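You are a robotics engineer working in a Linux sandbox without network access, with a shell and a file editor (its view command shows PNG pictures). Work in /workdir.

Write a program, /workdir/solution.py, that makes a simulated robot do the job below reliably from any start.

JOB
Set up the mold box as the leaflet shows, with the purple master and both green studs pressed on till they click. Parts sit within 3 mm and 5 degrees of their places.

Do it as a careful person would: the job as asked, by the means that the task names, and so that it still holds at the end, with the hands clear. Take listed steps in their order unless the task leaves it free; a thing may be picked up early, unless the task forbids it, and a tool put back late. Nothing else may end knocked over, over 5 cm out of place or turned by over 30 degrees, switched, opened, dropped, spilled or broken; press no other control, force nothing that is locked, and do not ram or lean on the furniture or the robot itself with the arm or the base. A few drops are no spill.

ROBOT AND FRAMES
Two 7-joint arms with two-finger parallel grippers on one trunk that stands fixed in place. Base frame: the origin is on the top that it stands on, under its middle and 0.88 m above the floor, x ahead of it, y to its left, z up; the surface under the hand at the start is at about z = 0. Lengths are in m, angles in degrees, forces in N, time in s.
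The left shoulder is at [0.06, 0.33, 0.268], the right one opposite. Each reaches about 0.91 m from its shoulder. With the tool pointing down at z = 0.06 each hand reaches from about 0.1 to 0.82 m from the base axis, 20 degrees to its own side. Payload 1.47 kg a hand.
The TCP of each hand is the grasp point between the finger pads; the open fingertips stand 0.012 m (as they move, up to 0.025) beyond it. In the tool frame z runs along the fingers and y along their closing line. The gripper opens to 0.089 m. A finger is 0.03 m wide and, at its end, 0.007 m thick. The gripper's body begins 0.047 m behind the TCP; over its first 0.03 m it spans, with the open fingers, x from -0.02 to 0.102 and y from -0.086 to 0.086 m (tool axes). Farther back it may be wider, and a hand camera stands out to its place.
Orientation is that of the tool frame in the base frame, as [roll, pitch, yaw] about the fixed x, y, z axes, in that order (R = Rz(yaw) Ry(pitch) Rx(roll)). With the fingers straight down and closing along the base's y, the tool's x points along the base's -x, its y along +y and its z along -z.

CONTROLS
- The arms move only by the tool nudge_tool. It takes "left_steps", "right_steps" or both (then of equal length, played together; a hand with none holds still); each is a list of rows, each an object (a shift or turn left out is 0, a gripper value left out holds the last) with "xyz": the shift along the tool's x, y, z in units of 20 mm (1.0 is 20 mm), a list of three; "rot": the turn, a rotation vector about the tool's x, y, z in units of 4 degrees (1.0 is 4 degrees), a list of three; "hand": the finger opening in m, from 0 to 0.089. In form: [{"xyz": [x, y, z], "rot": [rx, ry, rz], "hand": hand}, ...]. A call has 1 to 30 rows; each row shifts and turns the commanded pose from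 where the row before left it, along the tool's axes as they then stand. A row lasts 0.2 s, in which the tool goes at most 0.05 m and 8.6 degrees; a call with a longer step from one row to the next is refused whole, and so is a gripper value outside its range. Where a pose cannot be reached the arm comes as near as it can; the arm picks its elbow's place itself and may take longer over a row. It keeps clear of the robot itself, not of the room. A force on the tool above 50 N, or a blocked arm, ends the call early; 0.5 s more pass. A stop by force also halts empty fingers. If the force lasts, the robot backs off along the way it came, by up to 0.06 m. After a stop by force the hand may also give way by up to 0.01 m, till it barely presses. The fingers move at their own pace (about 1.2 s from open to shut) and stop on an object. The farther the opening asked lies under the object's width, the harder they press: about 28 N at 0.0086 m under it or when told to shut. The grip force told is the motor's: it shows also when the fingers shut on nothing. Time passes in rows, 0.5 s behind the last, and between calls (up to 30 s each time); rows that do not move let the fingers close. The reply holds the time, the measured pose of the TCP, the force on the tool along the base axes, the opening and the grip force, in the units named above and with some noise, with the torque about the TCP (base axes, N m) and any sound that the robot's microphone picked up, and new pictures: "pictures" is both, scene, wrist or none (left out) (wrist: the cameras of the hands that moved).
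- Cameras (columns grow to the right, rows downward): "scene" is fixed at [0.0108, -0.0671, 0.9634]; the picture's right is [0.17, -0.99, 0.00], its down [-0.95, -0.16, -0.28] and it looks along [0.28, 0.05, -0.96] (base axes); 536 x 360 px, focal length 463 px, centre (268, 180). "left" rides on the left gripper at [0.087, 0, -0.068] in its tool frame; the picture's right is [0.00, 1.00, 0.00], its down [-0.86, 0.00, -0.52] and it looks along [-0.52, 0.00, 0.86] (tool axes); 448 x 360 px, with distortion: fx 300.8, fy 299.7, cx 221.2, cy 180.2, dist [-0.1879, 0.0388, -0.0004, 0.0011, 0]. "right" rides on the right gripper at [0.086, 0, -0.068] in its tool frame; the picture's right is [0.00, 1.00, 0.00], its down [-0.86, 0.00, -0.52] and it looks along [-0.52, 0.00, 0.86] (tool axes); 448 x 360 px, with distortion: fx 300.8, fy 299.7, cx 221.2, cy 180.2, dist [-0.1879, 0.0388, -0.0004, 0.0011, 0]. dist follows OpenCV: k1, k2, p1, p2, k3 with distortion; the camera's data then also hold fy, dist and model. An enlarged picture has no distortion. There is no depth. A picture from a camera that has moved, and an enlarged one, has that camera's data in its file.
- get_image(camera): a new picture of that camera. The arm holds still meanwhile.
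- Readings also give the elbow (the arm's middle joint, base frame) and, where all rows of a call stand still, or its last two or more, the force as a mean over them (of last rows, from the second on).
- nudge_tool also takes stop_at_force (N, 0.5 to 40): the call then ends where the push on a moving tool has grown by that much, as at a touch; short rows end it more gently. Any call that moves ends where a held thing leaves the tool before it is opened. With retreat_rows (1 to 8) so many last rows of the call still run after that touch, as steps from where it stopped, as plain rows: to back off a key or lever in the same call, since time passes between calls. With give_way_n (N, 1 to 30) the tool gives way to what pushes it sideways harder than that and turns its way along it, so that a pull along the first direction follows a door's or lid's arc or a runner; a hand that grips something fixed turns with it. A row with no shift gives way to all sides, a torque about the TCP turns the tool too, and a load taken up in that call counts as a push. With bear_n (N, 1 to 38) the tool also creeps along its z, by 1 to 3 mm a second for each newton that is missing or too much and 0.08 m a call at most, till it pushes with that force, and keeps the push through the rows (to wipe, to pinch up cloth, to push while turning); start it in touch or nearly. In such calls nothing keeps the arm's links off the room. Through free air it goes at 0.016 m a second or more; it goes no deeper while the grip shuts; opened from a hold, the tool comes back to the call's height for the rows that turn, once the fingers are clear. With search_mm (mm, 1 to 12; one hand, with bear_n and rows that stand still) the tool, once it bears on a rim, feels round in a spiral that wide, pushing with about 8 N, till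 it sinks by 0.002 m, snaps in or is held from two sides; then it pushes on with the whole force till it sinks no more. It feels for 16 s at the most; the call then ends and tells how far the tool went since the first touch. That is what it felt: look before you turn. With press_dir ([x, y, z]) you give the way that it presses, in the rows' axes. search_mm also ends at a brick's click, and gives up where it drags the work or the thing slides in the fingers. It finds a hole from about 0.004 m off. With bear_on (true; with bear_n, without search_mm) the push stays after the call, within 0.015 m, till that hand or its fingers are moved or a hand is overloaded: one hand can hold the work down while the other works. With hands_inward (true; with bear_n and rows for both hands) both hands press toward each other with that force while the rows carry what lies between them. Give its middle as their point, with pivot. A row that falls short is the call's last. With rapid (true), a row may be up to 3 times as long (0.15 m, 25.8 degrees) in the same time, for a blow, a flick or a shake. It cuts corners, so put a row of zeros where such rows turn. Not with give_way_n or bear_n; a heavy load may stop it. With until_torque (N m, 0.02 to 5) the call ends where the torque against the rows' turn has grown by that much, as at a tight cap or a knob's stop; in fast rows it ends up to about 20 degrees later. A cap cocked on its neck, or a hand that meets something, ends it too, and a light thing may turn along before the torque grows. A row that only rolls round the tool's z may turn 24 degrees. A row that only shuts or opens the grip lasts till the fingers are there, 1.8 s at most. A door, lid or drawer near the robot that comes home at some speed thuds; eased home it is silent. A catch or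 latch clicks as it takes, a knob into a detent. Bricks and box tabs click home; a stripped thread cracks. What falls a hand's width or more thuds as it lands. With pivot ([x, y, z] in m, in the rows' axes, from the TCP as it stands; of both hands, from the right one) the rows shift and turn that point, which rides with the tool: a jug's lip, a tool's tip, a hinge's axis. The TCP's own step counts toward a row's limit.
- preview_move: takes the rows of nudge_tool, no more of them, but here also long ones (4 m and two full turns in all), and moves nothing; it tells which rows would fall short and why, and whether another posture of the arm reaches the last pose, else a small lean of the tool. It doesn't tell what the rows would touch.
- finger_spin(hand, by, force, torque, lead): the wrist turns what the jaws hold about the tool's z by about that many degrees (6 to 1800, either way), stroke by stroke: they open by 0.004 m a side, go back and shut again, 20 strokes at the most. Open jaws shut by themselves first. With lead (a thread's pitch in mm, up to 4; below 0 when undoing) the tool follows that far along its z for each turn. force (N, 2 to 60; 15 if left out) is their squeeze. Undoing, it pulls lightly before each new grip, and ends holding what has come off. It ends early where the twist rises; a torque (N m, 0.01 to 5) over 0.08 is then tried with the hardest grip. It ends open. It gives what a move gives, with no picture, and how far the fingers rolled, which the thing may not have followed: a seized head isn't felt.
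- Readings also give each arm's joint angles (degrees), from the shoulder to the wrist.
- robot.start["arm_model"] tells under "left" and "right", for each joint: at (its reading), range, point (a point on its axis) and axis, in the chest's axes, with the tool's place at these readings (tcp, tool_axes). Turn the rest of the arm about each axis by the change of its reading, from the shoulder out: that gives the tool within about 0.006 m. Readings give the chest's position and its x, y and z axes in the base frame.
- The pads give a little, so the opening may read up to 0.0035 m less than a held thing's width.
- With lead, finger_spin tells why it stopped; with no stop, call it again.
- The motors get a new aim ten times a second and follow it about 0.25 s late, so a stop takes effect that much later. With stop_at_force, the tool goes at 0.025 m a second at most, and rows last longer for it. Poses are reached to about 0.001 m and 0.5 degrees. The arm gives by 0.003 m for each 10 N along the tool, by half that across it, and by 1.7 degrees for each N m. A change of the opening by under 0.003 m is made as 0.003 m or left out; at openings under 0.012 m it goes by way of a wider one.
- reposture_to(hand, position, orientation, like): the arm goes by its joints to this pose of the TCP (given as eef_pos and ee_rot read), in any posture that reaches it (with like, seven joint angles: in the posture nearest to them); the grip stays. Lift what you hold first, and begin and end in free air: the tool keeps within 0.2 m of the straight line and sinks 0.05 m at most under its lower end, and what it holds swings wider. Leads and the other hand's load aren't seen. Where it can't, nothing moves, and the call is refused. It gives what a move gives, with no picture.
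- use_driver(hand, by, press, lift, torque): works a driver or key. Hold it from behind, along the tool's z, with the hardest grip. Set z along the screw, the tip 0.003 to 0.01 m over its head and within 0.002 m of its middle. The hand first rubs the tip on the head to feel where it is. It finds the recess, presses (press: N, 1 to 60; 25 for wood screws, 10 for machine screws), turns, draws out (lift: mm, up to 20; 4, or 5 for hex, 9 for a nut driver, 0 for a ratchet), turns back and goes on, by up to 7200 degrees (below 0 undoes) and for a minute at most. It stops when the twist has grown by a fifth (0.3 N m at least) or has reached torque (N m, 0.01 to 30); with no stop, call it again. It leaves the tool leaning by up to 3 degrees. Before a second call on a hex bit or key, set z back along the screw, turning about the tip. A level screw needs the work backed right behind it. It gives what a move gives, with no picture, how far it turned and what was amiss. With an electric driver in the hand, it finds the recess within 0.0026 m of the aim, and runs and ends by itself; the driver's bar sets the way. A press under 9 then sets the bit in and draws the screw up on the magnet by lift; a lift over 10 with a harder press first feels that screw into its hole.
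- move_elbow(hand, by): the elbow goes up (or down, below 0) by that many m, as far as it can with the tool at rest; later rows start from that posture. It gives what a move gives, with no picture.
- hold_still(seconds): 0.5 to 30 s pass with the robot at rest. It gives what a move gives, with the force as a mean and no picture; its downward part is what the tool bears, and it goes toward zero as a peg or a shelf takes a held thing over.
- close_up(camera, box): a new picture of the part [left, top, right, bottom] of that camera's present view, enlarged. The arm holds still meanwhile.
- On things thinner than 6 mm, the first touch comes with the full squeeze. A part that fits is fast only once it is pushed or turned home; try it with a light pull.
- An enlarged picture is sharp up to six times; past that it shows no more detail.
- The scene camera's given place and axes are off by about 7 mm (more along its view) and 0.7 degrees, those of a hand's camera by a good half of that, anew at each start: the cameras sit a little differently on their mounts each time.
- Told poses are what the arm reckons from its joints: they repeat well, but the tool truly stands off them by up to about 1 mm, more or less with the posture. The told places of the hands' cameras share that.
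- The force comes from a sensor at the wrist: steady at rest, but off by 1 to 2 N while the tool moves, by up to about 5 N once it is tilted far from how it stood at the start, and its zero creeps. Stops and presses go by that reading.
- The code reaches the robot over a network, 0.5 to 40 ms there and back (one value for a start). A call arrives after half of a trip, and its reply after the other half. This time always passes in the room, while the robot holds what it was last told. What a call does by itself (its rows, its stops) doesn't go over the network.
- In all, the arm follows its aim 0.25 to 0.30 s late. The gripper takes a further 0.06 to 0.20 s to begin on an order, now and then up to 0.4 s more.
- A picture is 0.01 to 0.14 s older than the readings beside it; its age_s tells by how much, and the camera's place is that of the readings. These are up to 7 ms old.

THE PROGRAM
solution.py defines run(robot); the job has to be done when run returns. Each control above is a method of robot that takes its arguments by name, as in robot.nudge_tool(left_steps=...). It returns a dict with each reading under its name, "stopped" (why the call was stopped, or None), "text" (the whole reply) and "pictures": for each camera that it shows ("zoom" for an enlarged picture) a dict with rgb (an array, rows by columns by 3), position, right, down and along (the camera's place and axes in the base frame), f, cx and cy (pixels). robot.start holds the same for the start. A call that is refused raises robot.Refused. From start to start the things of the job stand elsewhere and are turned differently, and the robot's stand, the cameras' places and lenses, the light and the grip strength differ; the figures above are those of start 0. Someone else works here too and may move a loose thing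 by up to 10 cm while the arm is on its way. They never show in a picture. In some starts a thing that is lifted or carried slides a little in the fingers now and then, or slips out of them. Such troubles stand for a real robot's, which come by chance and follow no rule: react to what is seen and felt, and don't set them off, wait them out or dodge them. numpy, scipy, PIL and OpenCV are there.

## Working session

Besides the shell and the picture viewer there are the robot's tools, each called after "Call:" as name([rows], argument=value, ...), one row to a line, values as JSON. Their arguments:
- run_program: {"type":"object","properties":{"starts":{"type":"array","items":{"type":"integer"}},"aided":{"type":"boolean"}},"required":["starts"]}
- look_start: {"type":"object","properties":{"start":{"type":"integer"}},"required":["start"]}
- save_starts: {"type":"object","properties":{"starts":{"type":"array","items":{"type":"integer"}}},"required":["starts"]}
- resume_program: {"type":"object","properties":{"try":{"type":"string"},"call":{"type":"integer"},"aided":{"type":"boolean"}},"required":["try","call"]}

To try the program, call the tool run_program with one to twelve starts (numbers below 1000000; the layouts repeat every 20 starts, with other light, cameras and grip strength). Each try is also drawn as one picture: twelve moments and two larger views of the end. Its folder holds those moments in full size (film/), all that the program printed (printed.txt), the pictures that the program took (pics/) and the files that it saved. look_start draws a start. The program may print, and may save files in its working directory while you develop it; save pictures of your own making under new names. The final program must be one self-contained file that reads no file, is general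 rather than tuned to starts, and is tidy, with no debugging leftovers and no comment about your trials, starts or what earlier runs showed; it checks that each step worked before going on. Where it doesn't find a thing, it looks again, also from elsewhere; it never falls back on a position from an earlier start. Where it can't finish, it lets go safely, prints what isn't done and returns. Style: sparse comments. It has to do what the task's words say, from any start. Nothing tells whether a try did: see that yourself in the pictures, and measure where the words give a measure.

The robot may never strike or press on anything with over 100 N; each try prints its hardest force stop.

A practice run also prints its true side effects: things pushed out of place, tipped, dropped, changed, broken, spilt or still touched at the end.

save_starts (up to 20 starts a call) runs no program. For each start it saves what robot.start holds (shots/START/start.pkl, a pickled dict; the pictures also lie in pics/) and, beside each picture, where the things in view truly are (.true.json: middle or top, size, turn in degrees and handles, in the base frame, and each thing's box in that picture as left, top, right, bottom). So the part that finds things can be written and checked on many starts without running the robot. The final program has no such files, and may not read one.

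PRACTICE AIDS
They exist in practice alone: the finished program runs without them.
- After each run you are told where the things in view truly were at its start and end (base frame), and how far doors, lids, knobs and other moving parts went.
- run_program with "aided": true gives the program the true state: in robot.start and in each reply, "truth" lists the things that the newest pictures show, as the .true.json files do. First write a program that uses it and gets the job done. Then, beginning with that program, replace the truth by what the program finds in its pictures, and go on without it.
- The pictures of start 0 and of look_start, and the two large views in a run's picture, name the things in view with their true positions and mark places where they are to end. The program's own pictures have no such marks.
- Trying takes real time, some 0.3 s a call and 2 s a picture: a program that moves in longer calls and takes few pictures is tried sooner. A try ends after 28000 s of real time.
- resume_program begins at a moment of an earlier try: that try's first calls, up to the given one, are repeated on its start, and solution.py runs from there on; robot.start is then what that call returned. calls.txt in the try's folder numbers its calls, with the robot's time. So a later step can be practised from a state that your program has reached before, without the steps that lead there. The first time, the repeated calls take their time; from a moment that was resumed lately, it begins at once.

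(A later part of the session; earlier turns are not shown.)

```bash
cd /workdir; ls; ls dev; wc -l dev/src/*; ls -d */ | head -60
```

```text
dev
pics
runs
shots
solution.py
start0
v
brief.sh
build.sh
cal1.pkl
cal1.py
carve.py
carve2.py
carve3.py
collect.py
data.py
e.py
e1.py
e2.py
e3.py
ed.py
endcheck.py
exp_common.py
fake.py
fk.py
kin0.py
lib0.py
main.py
mk.sh
mont.py
off.py
probe.py
rect.py
rj.py
sim.py
src
src_019
src_020
src_023
src_028
src_030
t1.py
t10.py
t11.py
t12.py
t13.py
t14.py
t15.py
t16.py
t17.py
t18.py
t19.py
t2.py
t20.py
t21.py
t3.py
t4.py
t5.py
t6.py
t7.py
t8.py
t9.py
tail.py
truth.py
vw.py
x_drop.py
x_res.py
x_tmp.py
x_wrist.py
  265 dev/src/1_geometry.py
  285 dev/src/2_arm.py
  314 dev/src/3_vision.py
  368 dev/src/4_bench.py
  476 dev/src/5_job.py
 1708 total
dev/
pics/
runs/
shots/
start0/
v/
```

```bash
cd /workdir/dev; cat src/1_geometry.py src/2_arm.py
```

```text
"""Sets up the mold box: master, both studs, blue walls, orange walls, in the leaflet's order."""
import contextlib
import copy
import itertools
import math

import cv2
import numpy as np
from scipy.optimize import least_squares
from scipy.sparse.csgraph import dijkstra
from scipy.spatial.transform import Rotation

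BOARD_HALF = np.array([0.1, 0.29])
BOARD_TOP = 0.009
BASE_HALF = 0.066
BASE_HEIGHT = 0.018
GROOVE_DEPTH = 0.006
PIN_HEIGHT = 0.008
CLUTTER_TOP = 0.078
HALF = {'master': (0.019, 0.019, 0.014), 'stud': (0.007, 0.007, 0.009),
        'blue': (0.06, 0.003, 0.027), 'orange': (0.06, 0.003, 0.027)}
COUNT = {'master': 1, 'stud': 2, 'blue': 2, 'orange': 2}
WALLS = ('blue', 'orange')
NAMES = {'master': 'master', 'stud': 'stud', 'blue': 'blue wall', 'orange': 'orange wall'}
TIP_HEIGHT = {'master': 0.012, 'stud': 0.0025, 'blue': 0.03, 'orange': 0.03}
# Along and across a wall.
FEELING = 0.001 * np.array([(0, 0), (0, 2), (0, -2), (0, 0), (2.5, 0), (-2.5, 0), (0, 3.5), (0, -3.5), (0, 0), (5, 0), (-5, 0), (0, 0)])
# In the base's frame: origin in the middle of its top, x toward a blue dot.
DOTS = np.array([[0.055, 0, 0], [0, 0.055, 0], [-0.055, 0, 0], [0, -0.055, 0]])
STUD_PINS = ((0.025, -0.025), (-0.025, 0.025))
BY_FACES = 0.02  # openings under this hold a wall by its faces
CAMERA = np.array([0.087, 0, -0.068])
SIGHT_ANGLE = 24


class Setback(Exception):
    """A step went wrong and may be tried again."""


class Unreachable(Setback):
    """No safe posture or way was found; nothing has moved."""


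class Slipped(Setback):
    def __init__(self, arm, part):
        super().__init__(f'the {NAMES[part.kind]} slipped out of the fingers')
        self.arm, self.part = arm, part


class GiveUp(Exception):
    """The job cannot be finished."""


def turn(axis, degrees):
    return Rotation.from_euler(axis, degrees, degrees=True).as_matrix()


def pose(p=(0, 0, 0), R=np.eye(3)):
    T = np.eye(4)
    T[:3, :3], T[:3, 3] = R, p
    return T


def level(x, y, z, yaw=0.0):
    return pose((x, y, z), turn('z', yaw))


PLAN = ([('master', level(0, 0, HALF['master'][2]))] + [('stud', level(x, y, HALF['stud'][2])) for x, y in STUD_PINS]
        + [('blue', level(x, 0, HALF['blue'][2] - GROOVE_DEPTH, 90)) for x in (0.04, -0.04)]
        + [('orange', level(0, y, HALF['orange'][2] - GROOVE_DEPTH)) for y in (0.04, -0.04)])


def nudged(values):
    return pose(values[:3], Rotation.from_rotvec(values[3:]).as_matrix())


def moved(T, shift):
    return pose(T[:3, 3] + shift, T[:3, :3])


def at_height(T, z):
    return pose((T[0, 3], T[1, 3], z), T[:3, :3])


def carry(T, points):
    return np.asarray(points) @ T[:3, :3].T + T[:3, 3]


def azimuth(v):
    return math.degrees(math.atan2(v[1], v[0]))


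def angle_between(a, b):
    return math.degrees(math.atan2(np.linalg.norm(np.cross(a, b)), np.dot(a, b)))


def tilt_of(T):
    return angle_between(T[:3, 2], (0, 0, 1))


def wrap(degrees, period=360):
    return (degrees + period / 2) % period - period / 2


def tool_at(point, heading, tilt=0.0, offset=(0, 0, 0)):
    """Tool pose that has `offset` at `point`; the camera faces `heading` and rises with `tilt`."""
    R = turn('z', heading + 180) @ turn('y', tilt) @ np.diag([-1.0, 1.0, -1.0])
    return pose(np.asarray(point) - R @ offset, R)


def tip_reach(opening):
    return -0.0299 + math.sqrt(0.055 ** 2 - (opening / 2 - 0.009) ** 2)


def finger_spheres(opening):
    tip, side, rows = tip_reach(opening), opening / 2, []
    for back, r, n in ((0.0035, 0.0035, 5), (0.011, 0.005, 4), (0.02, 0.006, 3), (0.03, 0.007, 3), (0.04, 0.009, 2)):
        rows += [(x, side + r, tip - back, r) for x in np.linspace(r - 0.015, 0.015 - r, n)]
    rows += [(x, side + y, tip - 0.001, 0.001) for x in (-0.014, 0.014) for y in (0.001, 0.006)]
    for x in (-0.007, 0.007):
        rows += [(x, side + 0.013, tip - 0.048, 0.012), (x, side + 0.024, tip - 0.061, 0.013),
                 (x, 0.6 * side + 0.035, -0.065, 0.016)]
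    return np.vstack([rows, np.multiply(rows, [1, -1, 1, 1])])


BODY_SPHERES = np.array([[0, 0.022, -0.077, 0.031], [0, -0.022, -0.077, 0.031], [0, 0, -0.115, 0.048],
                         [-0.035, 0, -0.1, 0.028], [0.088, 0, -0.075, 0.028], [0.055, 0, -0.1, 0.025]])


def solid(T, half, rounding=0.0):
    return T, np.array(half, float), rounding


def block(frame, x, y, z):
    low, high = np.transpose([x, y, z])
    return solid(frame @ pose((low + high) / 2), (high - low) / 2)


def post(x, y, top, radius):
    return solid(pose((x, y, top / 2)), (radius, radius, top / 2), radius)


def distance(solids, points):
    """Signed distance from each point to the nearest of some boxes with rounded upright edges."""
    if not solids:
        return np.ones(points.shape[:-1])
    frames, half, rounding = (np.array(column) for column in zip(*solids))
    axes = frames[:, :3, :3]
    local = (points.reshape(-1, 3) @ np.hstack(axes)).reshape(-1, len(solids), 3)
    q = np.abs(local - np.einsum('sj,sjk->sk', frames[:, :3, 3], axes)) - half
    x, y, z = q[..., 0] + rounding, q[..., 1] + rounding, q[..., 2]
    side = np.hypot(np.maximum(x, 0), np.maximum(y, 0)) + np.minimum(np.maximum(x, y), 0) - rounding
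    d = np.hypot(np.maximum(side, 0), np.maximum(z, 0)) + np.minimum(np.maximum(side, z), 0)
    return d.min(1).reshape(points.shape[:-1])


def sphere_gap(solids, spheres, T=np.eye(4)):
    return np.min(distance(solids, carry(T, spheres[:, :3])) - spheres[:, 3])


STAND = [post(0, 0, 1.2, 0.03), post(0, 0, 0.07, 0.057), block(pose(), (0, 0.062), (-0.022, 0.022), (0, 0.125)),
         block(pose(), (-0.1, 0.1), (-0.13, 0.13), (0.78, 1.2)), post(0.06, 0.33, 0.25, 0.066), post(0.06, -0.33, 0.25, 0.066)]


def room_solids(board):
    """Keep-out zones for the leaflet, the machines and the walls round the board."""
    here = pose((board[0, 3], board[1, 3], 0))
    leaflet = here @ pose((0.121, -0.07, 0), turn('y', 29))
    return [block(leaflet, (0, 0.2), (-0.235, 0.235), (0, 0.32)),
            solid(here @ pose((0.183, 0.22, 0)), (0.073, 0.077, 0.072), 0.045),
            solid(here @ pose((0.183, 0.22, 0)), (0.046, 0.05, 0.096), 0.035),
            block(here, (0.04, 0.27), (-0.58, -0.297), (0, 0.103)),
            block(here, (0.005, 0.1), (-0.5, -0.36), (0, 0.04)),
            block(here, (0.0, 0.3), (0.35, 0.6), (0, 0.05)),
            block(here, (0.03, 0.3), (0.38, 0.6), (0, 0.395)),
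            block(here, (0.225, 1), (-2, 2), (0.42, 2)),
            block(here, (-1, 1), (0.522, 1), (-1, 2)), block(here, (0.385, 1), (-2, 2), (-1, 2))]


def outline_points(kind):
    """Points whose convex hull is the part, about its middle, with z toward its top."""
    x, y, z = HALF[kind]
    if kind in WALLS:
        bevel = 0.002
        return np.array([(i * a, j * y, h) for i in (-1, 1) for j in (-1, 1) for a, h in ((x, -z), (x, z - bevel), (x - bevel, z))])
    edge = 0.005
    arc = np.linspace(0, np.pi / 2, 7)
    rings = [(x, -z)] + list(zip(x - edge + edge * np.cos(arc), z - edge + edge * np.sin(arc)))
    around = np.linspace(0, 2 * np.pi, 40, endpoint=False)
    return np.array([(r * math.cos(a), r * math.sin(a), h) for r, h in rings for a in around])


OUTLINES = {kind: outline_points(kind) for kind in HALF}


class Part:
    def __init__(self, kind, T):
        self.kind, self.T, self.seat, self.drift = kind, T, None, 0.0
        self.failed_grasps, self.tries = [], 0

    @property
    def p(self):
        return self.T[:3, 3]

    @property
    def bottom(self):
        return carry(self.T, OUTLINES[self.kind])[:, 2].min()

    @property
    def upright(self):
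        return tilt_of(self.T) < (15 if self.kind in WALLS else 8)

    @property
    def astray(self):
        """Whether a wall is neither in its seat nor standing on the board."""
        return self.kind in WALLS and self.seat is None and not (self.upright and self.bottom < BOARD_TOP + 0.006)

    def sit(self, base, seat, drift=0.0):
        """Counts the part as in its seat, off by `drift` along its groove."""
        self.T, self.seat, self.drift = base @ seat @ pose((drift, 0, 0)), seat, drift

    def solid(self):
        return solid(self.T, HALF[self.kind], 0 if self.kind in WALLS else HALF[self.kind][0])

    def spheres(self, T):
        if self.kind in WALLS:
            return np.array([(*carry(T, (x, 0, z)), 0.009) for x in np.linspace(-0.053, 0.053, 6) for z in (-0.02, 0.02)])
        return np.array([(*T[:3, 3], 1.15 * max(HALF[self.kind]))])


def footing(part):
    """How far the part is from resting on the table, the board, the base or what is seated on that."""
    top = BOARD_TOP + BASE_HEIGHT
    higher = np.array([0, 1, 2]) * HALF['blue'][2] - GROOVE_DEPTH if part.kind in WALLS else []
    return min(np.r_[0, BOARD_TOP, top + np.r_[0, 2 * HALF['master'][2], higher]] - part.bottom, key=abs)


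def squared(R, axis, wanted):
    """R after the least turn that brings `axis` onto `wanted`."""
    return Rotation.align_vectors([wanted], [axis])[0].as_matrix() @ R


def settled(part):
    """A measured pose, with the tilt and height that the part's support leaves it."""
    R = part.T[:3, :3]
    for axis in R.T[1:] if part.kind in WALLS else R.T[2:]:
        if abs(axis[2]) > 0.988:
            R = squared(R, axis, (0, 0, axis[2]))
        elif abs(axis[2]) < 0.15 and part.kind not in WALLS:
            R = squared(R, axis, axis * (1, 1, 0))
    miss = footing(Part(part.kind, pose(part.p, R)))
    return pose(part.p + (0, 0, miss if abs(miss) < 0.003 else 0), R)


def between_pads(kind, T, opening):
    """A part's pose in the tool's frame once the pads have centred and squared it."""
    R = T[:3, :3]
    axis = R[:, 1] if kind in WALLS and opening < BY_FACES else R[:, 2]
    if kind not in WALLS:
        R = squared(R, axis, axis * ((0, 1, 0) if abs(axis[1]) > 0.7 else (1, 0, 1)))
    elif opening < BY_FACES or abs(axis[1]) > 0.99:
        R = squared(R, axis, axis * (0, 1, 0))
    return pose(T[:3, 3] * (1, 0, 1), R)


def spin(axis, angles):
    K = np.cross(np.eye(3), axis)
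    return np.eye(3) + np.sin(angles)[:, None, None] * K + (1 - np.cos(angles))[:, None, None] * (K @ K)


class Chain:
    """Kinematics of one arm, for many postures at once."""
    PLAIN = np.radians([[-110, -96, -120, 20, -136, -2, -180], [150, 90, 120, 182, 136, 165, 180]])

    def __init__(self, model, chest):
        self.at = np.radians(model['at'])
        low, high = np.radians(model['range']).T
        self.low, self.high = np.maximum(low, self.PLAIN[0]), np.minimum(high, self.PLAIN[1])
        self.points = carry(chest, model['point'])
        self.axes = np.array(model['axis']) @ chest[:3, :3].T
        self.axes /= np.linalg.norm(self.axes, axis=1, keepdims=True)
        self.tool = chest @ pose(model['tcp'], Rotation.from_matrix(np.transpose(model['tool_axes'])).as_matrix())

    def forward(self, q):
        R, t = np.eye(3)[None], np.zeros((len(q), 3))
        points, axes = np.empty((2, len(q), 7, 3))
        for i in range(7):
            points[:, i], axes[:, i] = R @ self.points[i] + t, R @ self.axes[i]
            R = R @ spin(self.axes[i], q[:, i] - self.at[i])
            t = points[:, i] - R @ self.points[i]
        T = np.tile(np.eye(4), (len(q), 1, 1))
        T[:, :3, :3], T[:, :3, 3] = R, t
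        return points, axes, T @ self.tool

    def solve(self, q, goal, rounds):
        """Postures near q that reach the goals, and how freely the tool can move there (below 0: not reached)."""
        for _ in range(rounds):
            points, axes, T = self.forward(q)
            twist = Rotation.from_matrix(goal[:, :3, :3] @ T[:, :3, :3].transpose(0, 2, 1)).as_rotvec()
            error = np.hstack([goal[:, :3, 3] - T[:, :3, 3], 0.2 * twist])
            J = np.concatenate([np.cross(axes, T[:, None, :3, 3] - points), 0.2 * axes], 2)
            gram = J.transpose(0, 2, 1) @ J
            step = (J @ np.linalg.solve(gram + 1e-4 * np.eye(6), error[..., None]))[..., 0]
            q = q + step / np.maximum(1, np.abs(step).max(1, keepdims=True) / 0.5)
        ease = np.sqrt(np.abs(np.linalg.eigvalsh(gram)[:, 0]))
        return q, np.where(np.linalg.norm(error, axis=1) < 5e-4, ease, -1)

    def margin(self, q):
        return np.degrees(np.minimum(q - self.low, self.high - q).min(1))

    def spheres(self, q, tool_spheres):
        """Centres and radii of spheres that cover the arm: five at the shoulder, thirteen to the wrist, then the hand's."""
        P, A, T = self.forward(q)
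        shoulder, elbow, wrist = P[:, 1], P[:, 3], P[:, 4]
        along = A[:, 4] * np.sign(np.sum(A[:, 4] * (wrist - elbow), 1, keepdims=True))
        links = [(shoulder + d * A[:, 1], 0.062) for d in (-0.04, 0.04)]
        links += [(shoulder + t * (P[:, 2] - shoulder), 0.062) for t in (0, 0.33, 0.66, 1)]
        for side in (-1, 1):
            links += [(elbow + side * 0.05 * A[:, 3], 0.068), (wrist - 0.27 * along + side * 0.05 * A[:, 3], 0.062)]
            links += [(wrist - 0.08 * along + side * 0.045 * A[:, 5], 0.044), (wrist + side * 0.04 * A[:, 5], 0.052)]
        links += [(wrist - d * along, 0.052) for d in (0.25, 0.2, 0.15, 0)]
        links += [(T[:, :3, 3] - d * T[:, :3, 2], 0.05) for d in (0.16, 0.2, 0.245)]
        tool = tool_spheres[:, :3] @ T[:, :3, :3].transpose(0, 2, 1) + T[:, None, :3, 3]
        centres = np.concatenate([np.stack([c for c, _ in links], 1), tool], 1)
        return centres, np.r_[[r for _, r in links], tool_spheres[:, 3]]


class Link:
    """The line to the robot; keeps the newest readings and counts the parts heard to click home."""

    def __init__(self, robot):
        self.robot, self.readings, self.clicks = robot, robot.start, 0

    def call(self, name, **arguments):
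        try:
            reply = getattr(self.robot, name)(**arguments)
        except self.robot.Refused as refusal:
            raise Unreachable(f'{name} was refused: {refusal}') from None
        if 'left_eef_pos' in reply:
            self.readings = reply
        heard = str(reply.get('heard'))
        self.clicks += heard.count('snap') - heard.count('pop')
        return reply


class Arm:
    SEEDS = np.radians([[-30, -50, -60, 70, -120, 10, -170], [110, 50, 60, 165, 120, 110, 170]])
    EFFORT = np.array([1.1, 1.4, 1.1, 1.1, 0.8, 0.8, 0.25])
    REST = np.radians([0, -40, 0, 80, 0, 100, -150])

    def __init__(self, link, side):
        start = link.readings
        chest = pose(start['chest position'], Rotation.from_matrix(np.transpose(start['chest axes'])).as_matrix())
        self.link, self.side, self.chain = link, side, Chain(start['arm_model'][side], chest)
        self.aim = self.pose
        self.mount, self.gains, self.calibrated = pose(), None, False
        self.held, self.in_hand = None, None
        self.other = None
        self.random = np.random.default_rng(1)

    def reading(self, name):
        return self.link.readings[f'{self.side}_{name}']

    @property
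    def pose(self):
        return pose(self.reading('eef_pos'), turn('xyz', self.reading('ee_rot')))

    @property
    def joints(self):
        return np.radians(self.reading('joint angles'))

    @property
    def opening(self):
        return self.reading('grip_width')

    def command(self, name, **arguments):
        reply = self.link.call(name, **arguments)
        if self.held and ('left the tool' in (reply['stopped'] or '') or self.opening < 0.002):
            part, self.held, self.aim = self.held, None, self.pose
            raise Slipped(self, part)
        return reply

    def nudge(self, rows, **options):
        return self.command('nudge_tool', **{f'{self.side}_steps': rows}, **options)

    def tool_spheres(self, opening=None):
        rows = [BODY_SPHERES, finger_spheres(self.opening if opening is None else opening)]
        if self.held:
            sag = 0.012 if self.held.kind in WALLS else 0
            rows.append(self.held.spheres(moved(self.in_hand, (0, 0, sag))))
        return np.vstack(rows)

    def clearance(self, q, solids, tool_spheres, other_q):
        centres, radii = self.chain.spheres(q, tool_spheres)
        others, other_radii = self.other.chain.spheres(other_q[None], self.other.tool_spheres()[::3])
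        room = distance(solids, centres[:, 4:]) - radii[4:]
        across = np.linalg.norm(centres[:, :, None] - others[0], axis=-1) - radii[:, None] - other_radii - 0.01
        own = np.linalg.norm(centres[:, 18:, None] - centres[:, None, :5], axis=-1) - radii[18:, None] - radii[:5]
        return np.minimum.reduce([room.min(1), across.min((1, 2)), own.min((1, 2))])

    def postures(self, paths, solids, other_q, tries=14):
        """For each path of tool poses, the best posture to begin it in and that posture's merit."""
        goals = np.repeat(np.array(paths), tries, 0)
        seeds = self.random.uniform(*self.SEEDS, (len(goals), 7))
        seeds[::tries] = self.joints
        first, _ = self.chain.solve(seeds, goals[:, 0], 25)
        middle = (self.chain.low + self.chain.high) / 2
        q = first = (first - middle + np.pi) % (2 * np.pi) - np.pi + middle
        gap, margin, ease = np.full((3, len(q)), [[0.035], [25.0], [0.06]])
        for i in range(goals.shape[1]):
            q, freedom = self.chain.solve(q, goals[:, i], 6)
            gap = np.minimum(gap, self.clearance(q, solids, BODY_SPHERES, other_q))
            margin, ease = np.minimum(margin, self.chain.margin(q)), np.minimum(ease, freedom)
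        merit = gap / 0.035 + margin / 50 + ease / 0.12 - 0.15 * np.linalg.norm((first - self.joints) * self.EFFORT, axis=1)
        merit -= 0.5 * np.maximum(0, np.abs(first[:, 2]) - 1.2) + 0.5 * np.maximum(0, np.abs(first[:, 0] - 0.7) - 1.3)
        merit = np.where((gap > 0.003) & (margin > 4) & (ease > 0.015), merit, -np.inf).reshape(len(paths), tries)
        best = merit.argmax(1) + tries * np.arange(len(paths))
        return first[best], merit.max(1)

    def route(self, goal, solids):
        """Postures to pass through, from a lazily checked random road map."""
        start, tool_spheres = self.joints, self.tool_spheres()

        def gap(q):
            return self.clearance(q, solids, tool_spheres, self.other.joints)

        need = min(0.015, gap(np.array([start, goal])).min() - 0.003)
        between = np.linspace(start, goal, 5).repeat(4, 0)
        higher = self.chain.forward(between)[2]
        higher[:, 2, 3] = np.maximum(higher[:, 2, 3], higher[[0, -1], 2, 3].min()) + np.tile([0.012, 0.03, 0.07, 0.14], 5)
        raised = self.chain.solve(between, higher, 8)[0]
        for count, spread in ((0, 0), (60, 0.25), (120, 0.5), (200, 0.9)):
            nodes = start + self.random.random((count, 1)) * (goal - start) + self.random.normal(0, spread, (count, 7))
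            nodes = np.vstack([raised, nodes])
            nodes = np.vstack([start, goal, nodes[(self.chain.margin(nodes) > 6) & (gap(nodes) > need + 0.004)]])
            cost = np.linalg.norm((nodes[:, None] - nodes) * self.EFFORT, axis=-1) + 0.15
            checked = set()
            for _ in range(150):
                before = dijkstra(cost, indices=1, return_predecessors=True)[1]
                if before[0] < 0:
                    break
                way = [0]
                while way[-1] != 1:
                    way.append(before[way[-1]])
                for a, b in zip(way, way[1:]):
                    steps = 3 + int(np.abs(nodes[a] - nodes[b]).max() / 0.06)
                    if (a, b) not in checked and gap(np.linspace(nodes[a], nodes[b], steps)).min() < need:
                        cost[a, b] = cost[b, a] = np.inf
                        break
                    checked.add((a, b))
                else:
                    return nodes[way]
        raise Unreachable(f'no free way for the {self.side} arm')

    def travel(self, goal, solids, T=None):
        way = self.route(goal, solids)
        # A move by the joints shakes a stud that is not held by its sides.
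        shaky = self.held is not None and self.held.kind == 'stud' and self.opening > 2 * HALF['stud'][0] + 0.001
        stops = []
        for a, b in zip(way, way[1:]):
            legs = 1 + int((3 if shaky else 1) * np.max(np.abs(b - a) / np.radians([45, 35, 45, 45, 70, 60, 130])))
            stops += list(np.linspace(a, b, legs + 1)[1:])
        poses = self.chain.forward(np.array(stops))[2]
        if T is not None:
            poses[-1] = T
        for q, target in zip(stops, poses):
            if shaky:
                self.slide(target, 0.02)
                if np.abs(self.joints - q).max() < 0.35 and np.abs(self.pose - target).max() < 0.02:
                    continue
            angles = Rotation.from_matrix(target[:3, :3]).as_euler('xyz', degrees=True)
            reply = self.command('reposture_to', hand=self.side, position=target[:3, 3].tolist(),
                                 orientation=angles.tolist(), like=np.degrees(q).tolist())
            self.aim = self.pose if reply['stopped'] else target
            if reply['stopped'] or np.abs(self.joints - q).max() > 0.6:
                raise Setback(f"the {self.side} arm did not get there: {reply['stopped']}")

    def preview(self, path):
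        """Asks the robot whether it could follow some straight moves from here."""
        shifts = np.diff([T[:3, 3] for T in (self.aim, *path)], axis=0) @ self.aim[:3, :3]
        rows = [{'xyz': (shift / 0.04).tolist()} for shift in shifts.repeat(2, 0)]
        if rows and 'fall short' in self.link.call('preview_move', **{f'{self.side}_steps': rows})['text']:
            raise Unreachable(f'the {self.side} hand would fall short')

    def slide(self, T, step=0.03, stop=None):
        """Straight move. With `stop` it ends at a touch of that force, and tells whether it did."""
        while True:
            start = self.aim
            shift = T[:3, 3] - start[:3, 3]
            twist = Rotation.from_matrix(start[:3, :3].T @ T[:3, :3]).as_rotvec()
            count = max(1, math.ceil(np.linalg.norm(shift) / step), math.ceil(np.linalg.norm(twist) / 0.12))
            rows, aim = [], start
            for _ in range(min(count, 30)):
                local = aim[:3, :3].T @ shift / count
                rows.append({'xyz': (local / 0.02).tolist(), 'rot': (np.degrees(twist) / count / 4).tolist()})
                aim = aim @ nudged(np.r_[local, twist / count])
            reply = self.nudge(rows, stop_at_force=stop) if stop else self.nudge(rows)
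            self.aim = aim
            if reply['stopped']:
                if not stop or 'force' not in reply['stopped']:
                    self.aim = self.pose
                    raise Setback(f"the {self.side} hand was stopped: {reply['stopped']}")
                done = (self.pose[:3, 3] - start[:3, 3]) @ shift / max(shift @ shift, 1e-9)
                self.aim = moved(aim, start[:3, 3] + done * shift - aim[:3, 3])
                return True
            if count <= 30:
                return False

    def go(self, T, step=0.03, stop=None):
        """Straight move that has to arrive."""
        touched = self.slide(T, step, stop)
        miss = T[:3, 3] - self.pose[:3, 3]
        if not touched and 0.0015 < np.linalg.norm(miss) < 0.015:
            self.aim = moved(self.aim, -miss)
            touched = self.slide(T, step, stop)
        if touched or np.linalg.norm(T[:3, 3] - self.pose[:3, 3]) > 0.004:
            raise Setback(f'the {self.side} hand ' + ('met something on its way' if touched else 'fell short'))

    def rise(self, z, step=0.03):
        if self.aim[2, 3] < z:
            self.slide(at_height(self.aim, z), step)

    def grip(self, opening):
        self.nudge([{'hand': opening}])

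    def feel_for_hole(self):
        down = -self.aim[2, :3]
        self.nudge([{'xyz': [0, 0, 0]}] * 3, bear_n=8, search_mm=5, press_dir=down.tolist())
        self.aim = pose(self.pose[:3, 3], self.aim[:3, :3])

    def look(self, point=None, radius=None):
        """A picture of the hand's camera; with a point, enlarged round it."""
        if point is None:
            picture = self.link.call('get_image', camera=self.side)['pictures'][self.side]
        else:
            lens = self.link.robot.start['pictures'][self.side]
            height, width = lens['rgb'].shape[:2]
            eye = self.pose @ pose(CAMERA, turn('y', -31.2) @ turn('z', 90)) @ self.mount
            local = carry(np.linalg.inv(eye), point)
            u, v = Lens(lens).pixels(local[None])[0]
            half_v = np.clip(lens['f'] * radius / local[2], height / 12, height / 2)
            half_u = half_v * width / height
            u, v = np.clip(u, half_u, width - half_u), np.clip(v, half_v, height - half_v)
            box = [int(round(x)) for x in (u - half_u, v - half_v, u + half_u, v + half_v)]
            picture = self.link.call('close_up', camera=self.side, box=box)['pictures']['zoom']
        if self.gains is None:
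            self.gains = white_balance(picture['rgb'])
        return View(picture, self)
```

```bash
cd /workdir/dev; cat src/3_vision.py
```

```text
def white_balance(rgb):
    """Channel gains that make the table cloth grey."""
    pixels = cv2.blur(rgb, (3, 3)).reshape(-1, 3) + 1.0
    gains = np.ones(3)
    for limit in (0.3, 0.15, 0.1):
        shown = pixels * gains
        top = shown.max(1)
        pale = (1 - shown.min(1) / top < limit) & (top > np.median(top)) & (pixels.max(1) < 250)
        if pale.sum() > 500:
            white = np.median(pixels[pale] / pixels[pale].mean(1, keepdims=True), 0)
            gains = 1 / white
    return gains


def colour_mask(rgb, kind):
    r, g, b = np.moveaxis(np.log(rgb + 4), -1, 0)
    red, blue = r - g, b - g
    if kind == 'master':
        return (red + 0.55 * blue > 0.22) & (blue > 0.25 * red - 0.14) & (red > 0.12)
    if kind == 'stud':
        return (red + 0.5 * blue < -0.27) & (blue < 0.25 * red)
    if kind == 'blue':
        return (blue - 0.2 * red > 0.28) & (red < 0.02)
    if kind == 'orange':
        sheen = (rgb[..., 0] > 180) & (rgb[..., 0] - rgb[..., 1] > 46) & (blue < 0)
        shade = (rgb[..., 0] > 95) & (red > 0.49) & (red < 0.68) & (blue < -0.25)
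        glare = (rgb[..., 0] > 150) & (red > 0.14) & (blue < -0.03) & (blue > -1.15 * red)
        return sheen | glare | shade | (blue + 0.7 * np.maximum(red - 0.5, 0) < -0.64) & (red > 0.33)
    return (red > 0.1) & (red < 0.5) & (blue < -0.15) & (blue > -0.7)


class Lens:
    def __init__(self, picture):
        f = picture['f']
        self.K = np.array([[f, 0, picture['cx'] - 0.5], [0, picture.get('fy', f), picture['cy'] - 0.5], [0, 0, 1]])
        self.dist = np.array(picture.get('dist', np.zeros(5)), float)

    def pixels(self, local):
        k1, k2, p1, p2, k3 = self.dist
        x, y = np.moveaxis(local[..., :2] / np.maximum(local[..., 2:], 1e-3), -1, 0)
        rr = x * x + y * y
        radial = 1 + rr * (k1 + rr * (k2 + rr * k3))
        bent = np.stack([x * radial + 2 * p1 * x * y + p2 * (rr + 2 * x * x),
                         y * radial + 2 * p2 * x * y + p1 * (rr + 2 * y * y)], -1)
        return bent * self.K[[0, 1], [0, 1]] + self.K[:2, 2]

    def rays(self, pixels):
        enough = (cv2.TERM_CRITERIA_COUNT, 20, 0)
        flat = cv2.undistortPointsIter(np.reshape(pixels, (-1, 1, 2)).astype(float), self.K, self.dist, None, None, enough)
        return np.c_[flat[:, 0], np.ones(len(flat))]


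class View:
    """A hand camera's picture with its place in the room."""

    def __init__(self, picture, arm):
        self.arm, self.lens, self.tool = arm, Lens(picture), arm.pose
        self.rgb = cv2.GaussianBlur((picture['rgb'] * arm.gains).astype(np.float32), (0, 0), 0.7)
        self.rgb *= 200 / np.percentile(self.rgb.max(-1), 90)
        axes = np.transpose([picture['right'], picture['down'], picture['along']])
        self.told = pose(picture['position'], Rotation.from_matrix(axes).as_matrix())
        free = np.zeros(self.rgb.shape[:2], np.uint8)
        free[3:-3, 3:-3] = 1
        spheres = finger_spheres(arm.opening)
        local = carry(np.linalg.inv(self.T) @ self.tool, spheres[:, :3])
        for (u, v), size in zip(self.lens.pixels(local), self.lens.K[0, 0] * (spheres[:, 3] + 0.002) / local[:, 2]):
            cv2.circle(free, (int(np.clip(u, -9e3, 9e3)), int(np.clip(v, -9e3, 9e3))), int(size), 0, -1)
        self.free = free > 0

    @property
    def T(self):
        return self.told @ self.arm.mount

    @property
    def eye(self):
        return self.T[:3, 3]

    def pixels(self, points):
        return self.lens.pixels(carry(np.linalg.inv(self.T), points))

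    def on_plane(self, pixels, z):
        rays = self.lens.rays(pixels) @ self.T[:3, :3].T
        return self.eye + rays * ((z - self.eye[2]) / np.minimum(rays[:, 2], -1e-3))[:, None]

    def lacks(self, part, others):
        """Whether the part's place is in plain sight and shows nothing of its colour."""
        corners = self.pixels(carry(part.T, OUTLINES[part.kind]))
        left, top = np.maximum(corners.min(0) - 4, 0).astype(int)
        right, bottom = np.maximum(corners.max(0) + 5, 0).astype(int)
        window = np.s_[top:bottom, left:right]
        free = self.free[window]
        if not free.size or free.mean() < 0.97 or sight_gap(self.eye, part.p[None], others)[0] < 0.003:
            return False
        return colour_mask(self.rgb[window], part.kind).mean() < 0.03

    def cover(self, parts, scale):
        """The pixels that some parts, enlarged about their middles, take up."""
        cover = np.zeros(self.free.shape, np.uint8)
        for part in parts:
            corners = self.pixels(carry(part.T, scale * OUTLINES[part.kind]))
            if np.abs(corners).max() < 3000:
                cv2.fillConvexPoly(cover, cv2.convexHull(corners.astype(np.int32)), 1)
        return cover

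    def share_on(self, outline, parts, scale):
        """The share of an outline that lies on some parts."""
        u, v = outline.astype(int).T
        return np.mean(cv2.dilate(self.cover(parts, scale), np.ones((11, 11)))[v, u] > 0)

    def without(self, parts):
        """This view with some parts greyed out, so that they cannot merge with another of their colour."""
        view, cover = copy.copy(self), self.cover(parts, 1.45 if parts and parts[0].kind == 'stud' else 1.12)
        view.rgb = np.where(cover[..., None], np.float32(128), self.rgb)
        view.free = self.free & (cv2.dilate(cover, np.ones((7, 7))) == 0)
        return view

    def hole_shade(self, part):
        """How bright the middle of a round part's upper end is, against the ring about it."""
        up = part.T[:3, 2] * np.sign(part.T[2, 2])
        circle = np.array([(math.cos(a), math.sin(a), 0) for a in np.arange(0, 6.2, 0.26)])
        middle, ring = (self.pixels(part.p + HALF[part.kind][2] * up + r * circle).astype(np.float32)[None]
                        for r in (0.0015, HALF[part.kind][0] * 0.3 + 0.0033))
        grey = self.rgb.max(-1)
        return np.median(cv2.remap(grey, middle, None, cv2.INTER_LINEAR)) / np.median(cv2.remap(grey, ring, None, cv2.INTER_LINEAR) + 1)

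    def colour_share(self, kind, points):
        where = self.pixels(points).astype(np.float32)[None]
        return colour_mask(cv2.remap(self.rgb, where, None, cv2.INTER_LINEAR), kind).mean()

    def shows_inverted(self, part):
        """Above 0 where the hole or the slots are seen at the other end than the part's pose has them."""
        if part.kind not in WALLS:
            return (0.72 - self.hole_shade(part)) * np.sign(part.T[2, 2])
        slots = np.array([(x, 0, z) for x in (-0.04, 0.04) for z in np.linspace(0.008, 0.022, 8)])
        upper, lower = (self.colour_share(part.kind, carry(part.T, slots * side)) for side in (1, -1))
        return upper - lower if part.kind == 'blue' else lower - upper

    def from_above(self, centre, half, cell):
        """The picture laid onto the level plane through `centre`; rows run along x."""
        x, y = (centre[i] + np.arange(-half[i], half[i], cell) for i in (0, 1))
        grid = np.stack(np.broadcast_arrays(x[:, None], y[None], centre[2]), -1)
        where = np.clip(self.pixels(grid), -10, 9e3).astype(np.float32)
        seen = cv2.remap(self.free.astype(np.uint8), where, None, cv2.INTER_NEAREST) > 0
        return cv2.remap(self.rgb, where, None, cv2.INTER_LINEAR), seen, grid

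    def blobs(self, kind, z, grain=3):
        """Patches of a part's colour as (place at height z, area in square metres, outline in pixels)."""
        speck = cv2.getStructuringElement(cv2.MORPH_ELLIPSE, (grain, grain))
        mask = cv2.morphologyEx(colour_mask(self.rgb, kind).astype(np.uint8), cv2.MORPH_OPEN, speck)
        found = []
        for contour in cv2.findContours(mask, cv2.RETR_EXTERNAL, cv2.CHAIN_APPROX_NONE)[0]:
            moments = cv2.moments(cv2.convexHull(contour))
            if moments['m00'] > 12:
                place = self.on_plane([moments['m10'] / moments['m00'], moments['m01'] / moments['m00']], z)[0]
                scale = carry(np.linalg.inv(self.T), place)[2] / self.lens.K[0, 0]
                found.append((place, moments['m00'] * scale ** 2, contour[:, 0]))
        return found

    def tangents(self, outline, place, others):
        """Planes (normal, offset, spread) through the camera that touch an outline where nothing hides it."""
        rays = self.lens.rays(outline)
        angles = np.radians(np.arange(3, 360, 7.5))
        ways = np.c_[np.cos(angles), np.sin(angles)]
        reach = ways @ rays[:, :2].T
        touch = reach.argmax(1)
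        normals = np.c_[ways, -reach.max(1)] @ self.T[:3, :3].T
        normals /= np.linalg.norm(normals, axis=1, keepdims=True)
        u, v = np.round(outline[touch]).astype(int).T
        sights = rays[touch] @ self.T[:3, :3].T
        ends = self.eye + sights * (sights @ (place - self.eye) / np.sum(sights ** 2, 1))[:, None]
        usable = self.free[v, u] & (sight_gap(self.eye, ends, others) > 0.0015)
        pixel = np.linalg.norm(ends - self.eye, axis=1) / self.lens.K[0, 0]
        return np.c_[normals, normals @ self.eye + 0.9 * pixel, np.maximum(0.0004, pixel)][usable]


def sight_gap(eye, points, solids):
    """How near the lines of sight to some points pass the solids."""
    back = eye - points
    back /= np.linalg.norm(back, axis=1, keepdims=True)
    samples = points[:, None] + np.arange(0.006, 0.11, 0.003)[:, None] * back[:, None]
    return distance(solids, samples).min(1)


def fit_outline(kind, planes, place, slack):
    """Fits a pose place(x) to tangent planes; `slack` is the spread allowed for each x. Gives the pose and its misfit."""
    slack = np.array(slack)
    start = place(0 * slack)
    if kind in WALLS and len(slack) == 3 and tilt_of(start) < 15:
        # A standing wall's foot is hidden or tinted by what it stands in.
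        corners = carry(start, OUTLINES[kind])
        planes = planes[corners[(planes[:, :3] @ corners.T).argmax(1), 2] > start[2, 3]]
        if len(planes) < 6:
            return start, np.inf

    def misses(x):
        T = place(x * slack)
        return ((planes[:, :3] @ carry(T, OUTLINES[kind]).T).max(1) - planes[:, 3]) / planes[:, 4]

    x = np.zeros(len(slack))
    for loss in ('soft_l1', 'cauchy'):
        x = least_squares(lambda x: np.r_[misses(x), x], x, loss=loss, max_nfev=40).x
    return place(x * slack), float(np.mean(np.log1p(misses(x) ** 2)))


def fit_free(kind, planes, centre, starts):
    """Best free pose of a part, from several starting orientations."""
    slack = (0.03, 0.03, 0.015, 60, 60, 30)[:6 if kind in WALLS else 5]
    fits = [fit_outline(kind, planes, lambda x, R=R: pose(centre + x[:3], R @ turn('xyz'[:len(x) - 3], x[3:])), slack)
            for R in starts]
    return min(fits, key=lambda fit: fit[1] + 80 * min(0.004, abs(footing(Part(kind, fit[0])))))


def long_axis(view, outline, z):
    """The direction and the length of an outline that is laid onto a level plane."""
    ground = view.on_plane(outline, z)[:, :2]
    axis = np.linalg.svd(ground - ground.mean(0), full_matrices=False)[2][0]
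    return azimuth(axis), np.ptp(ground @ axis)


def crossing_point(eyes, places):
    """The point nearest to the lines of sight from some eyes through some places."""
    across = [np.eye(3) - np.outer(ray, ray) / (ray @ ray) for ray in np.subtract(places, eyes)]
    return np.linalg.solve(sum(across), sum(A @ eye for A, eye in zip(across, eyes)))


def fit_board(views, otherwise=None):
    """Pose of the rectangle that covers the most wood."""
    cell, centre, half = 0.003, (0.27, 0.03, BOARD_TOP), (0.3, 0.55)
    layers = [view.from_above(centre, half, cell) for view in views]
    wood = sum(np.where(colour_mask(rgb, 'wood'), 1.0, -0.3) * seen for rgb, seen, _ in layers).astype(np.float32)
    middle, best = (half[1] / cell, half[0] / cell), (0, None)
    for yaw in np.arange(-20, 20.1, 0.5):
        M = cv2.getRotationMatrix2D(middle, -yaw, 1)
        cover = cv2.blur(cv2.warpAffine(wood, M, wood.shape[::-1]), tuple(int(round(2 * h / cell)) for h in BOARD_HALF[::-1]))
        row, column = np.unravel_index(cover.argmax(), cover.shape)
        if cover[row, column] > best[0]:
            x, y = turn('z', yaw)[:2, :2] @ [row * cell - half[0], column * cell - half[1]] + centre[:2]
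            best = cover[row, column], level(x, y, 0, yaw)
    return best[1] if best[0] > 0.25 else otherwise


def find_dots(view, centre, half):
    """The base's coloured dots near a point, as (0 for blue or 1 for orange, place, pixel)."""
    cell = 0.0005
    rgb, seen, grid = view.from_above(centre, (half, half), cell)
    blueness = (rgb[..., 2] - rgb[..., 0]) / (rgb.max(-1) + 10)
    radius = np.hypot(*np.mgrid[-18:19, -18:19]) * cell
    disc, ring = radius < 0.0038, (radius > 0.0068) & (radius < 0.009)

    def mean(image, kernel):
        return cv2.filter2D(image, -1, (kernel / kernel.sum()).astype(np.float32))

    around = mean(blueness, ring)
    unrest = np.sqrt(np.maximum(mean(blueness ** 2, ring) - around ** 2, 0))
    plain = (np.abs(around) < 0.22) & (cv2.erode(seen.astype(np.uint8), (radius < 0.0065).astype(np.uint8)) > 0)
    dots = []
    for colour, sign in enumerate((1, -1)):
        contrast = sign * (mean(blueness, disc) - around)
        score = np.where(plain, contrast - 1.5 * unrest, 0)
        for row, column in np.argwhere((score > 0.08) & (score == cv2.dilate(score, np.ones((21, 21))))):
            if min(row, column, len(score) - 1 - row, len(score) - 1 - column) < 18:
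                continue
            window = np.s_[row - 18:row + 19, column - 18:column + 19]
            share = sign * (blueness[window] - around[row, column]) / contrast[row, column]
            weight = np.clip(2 * share - 0.5, 0, 1) * (radius < 0.0072)
            r, g, b = rgb[window][disc].mean(0)
            if 0.72 < weight.sum() * cell ** 2 / (np.pi * 0.005 ** 2) < 1.4 and min(r, b) * 0.95 < g < max(r, b):
                place = np.average(grid[window].reshape(-1, 3), 0, weight.ravel())
                dots.append((colour, place, view.pixels(place)))
    return dots


def match_dots(dots, prior):
    """The base pose that explains the most dots, and {dot index: pixel}. One or two only count near the prior."""
    def matches(T, within):
        return {k: pixel for k, spot in enumerate(carry(T, DOTS)) for colour, place, pixel in dots
                if colour == k % 2 and np.linalg.norm(place - spot) < within}

    best = (1.0, prior, None if prior is None else matches(prior, 0.005))
    for (i, a), (j, b) in itertools.permutations(itertools.product(range(4), dots), 2):
        seen, known = b[1] - a[1], DOTS[j] - DOTS[i]
        if i >= j or (i % 2, j % 2) != (a[0], b[0]) or abs(np.linalg.norm(seen) / np.linalg.norm(known) - 1) > 0.12:
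            continue
        R = turn('z', azimuth(seen) - azimuth(known))
        T = pose((a[1] + b[1] - R @ (DOTS[i] + DOTS[j])) / 2, R)
        matched = matches(T, 0.008)
        score = len(matched) - (1.5 if prior is None else min(1.5, np.linalg.norm(T[:2, 3] - prior[:2, 3]) / 0.012))
        if prior is not None and abs(wrap(azimuth(R[:, 0]) - azimuth(prior[:3, 0]))) > 90:
            continue
        if score > best[0]:
            best = score, T, matched
    return best[1:]


def fit_base(sightings, guess, mount=None):
    """Base pose from dots seen in some views; with a mount, the camera's true seat on the hand is fitted too."""
    slack = np.r_[0.05, 0.05, 0.002 if mount is None else 0.0003, 30, 0.003, 0.003, 0.007, [0.008] * 3]

    def unpack(x):
        x = x * slack[:len(x)]
        return guess @ level(*x[:4]), None if mount is None else nudged(x[4:])

    def misses(x):
        base, seat = unpack(x)
        errors = []
        for view, matched in sightings:
            eye = view.T if seat is None else view.told @ seat
            local = carry(np.linalg.inv(eye) @ base, DOTS[list(matched)])
            off = view.lens.pixels(local) - list(matched.values())
            errors.append((off * local[:, 2:] / view.lens.K[0, 0]).ravel())
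        return np.concatenate(errors)

    x = least_squares(lambda x: np.r_[np.arcsinh(misses(x) / 0.0003), x], np.zeros(4 if mount is None else 10)).x
    return *unpack(x), np.sqrt(np.mean(misses(x) ** 2))
```

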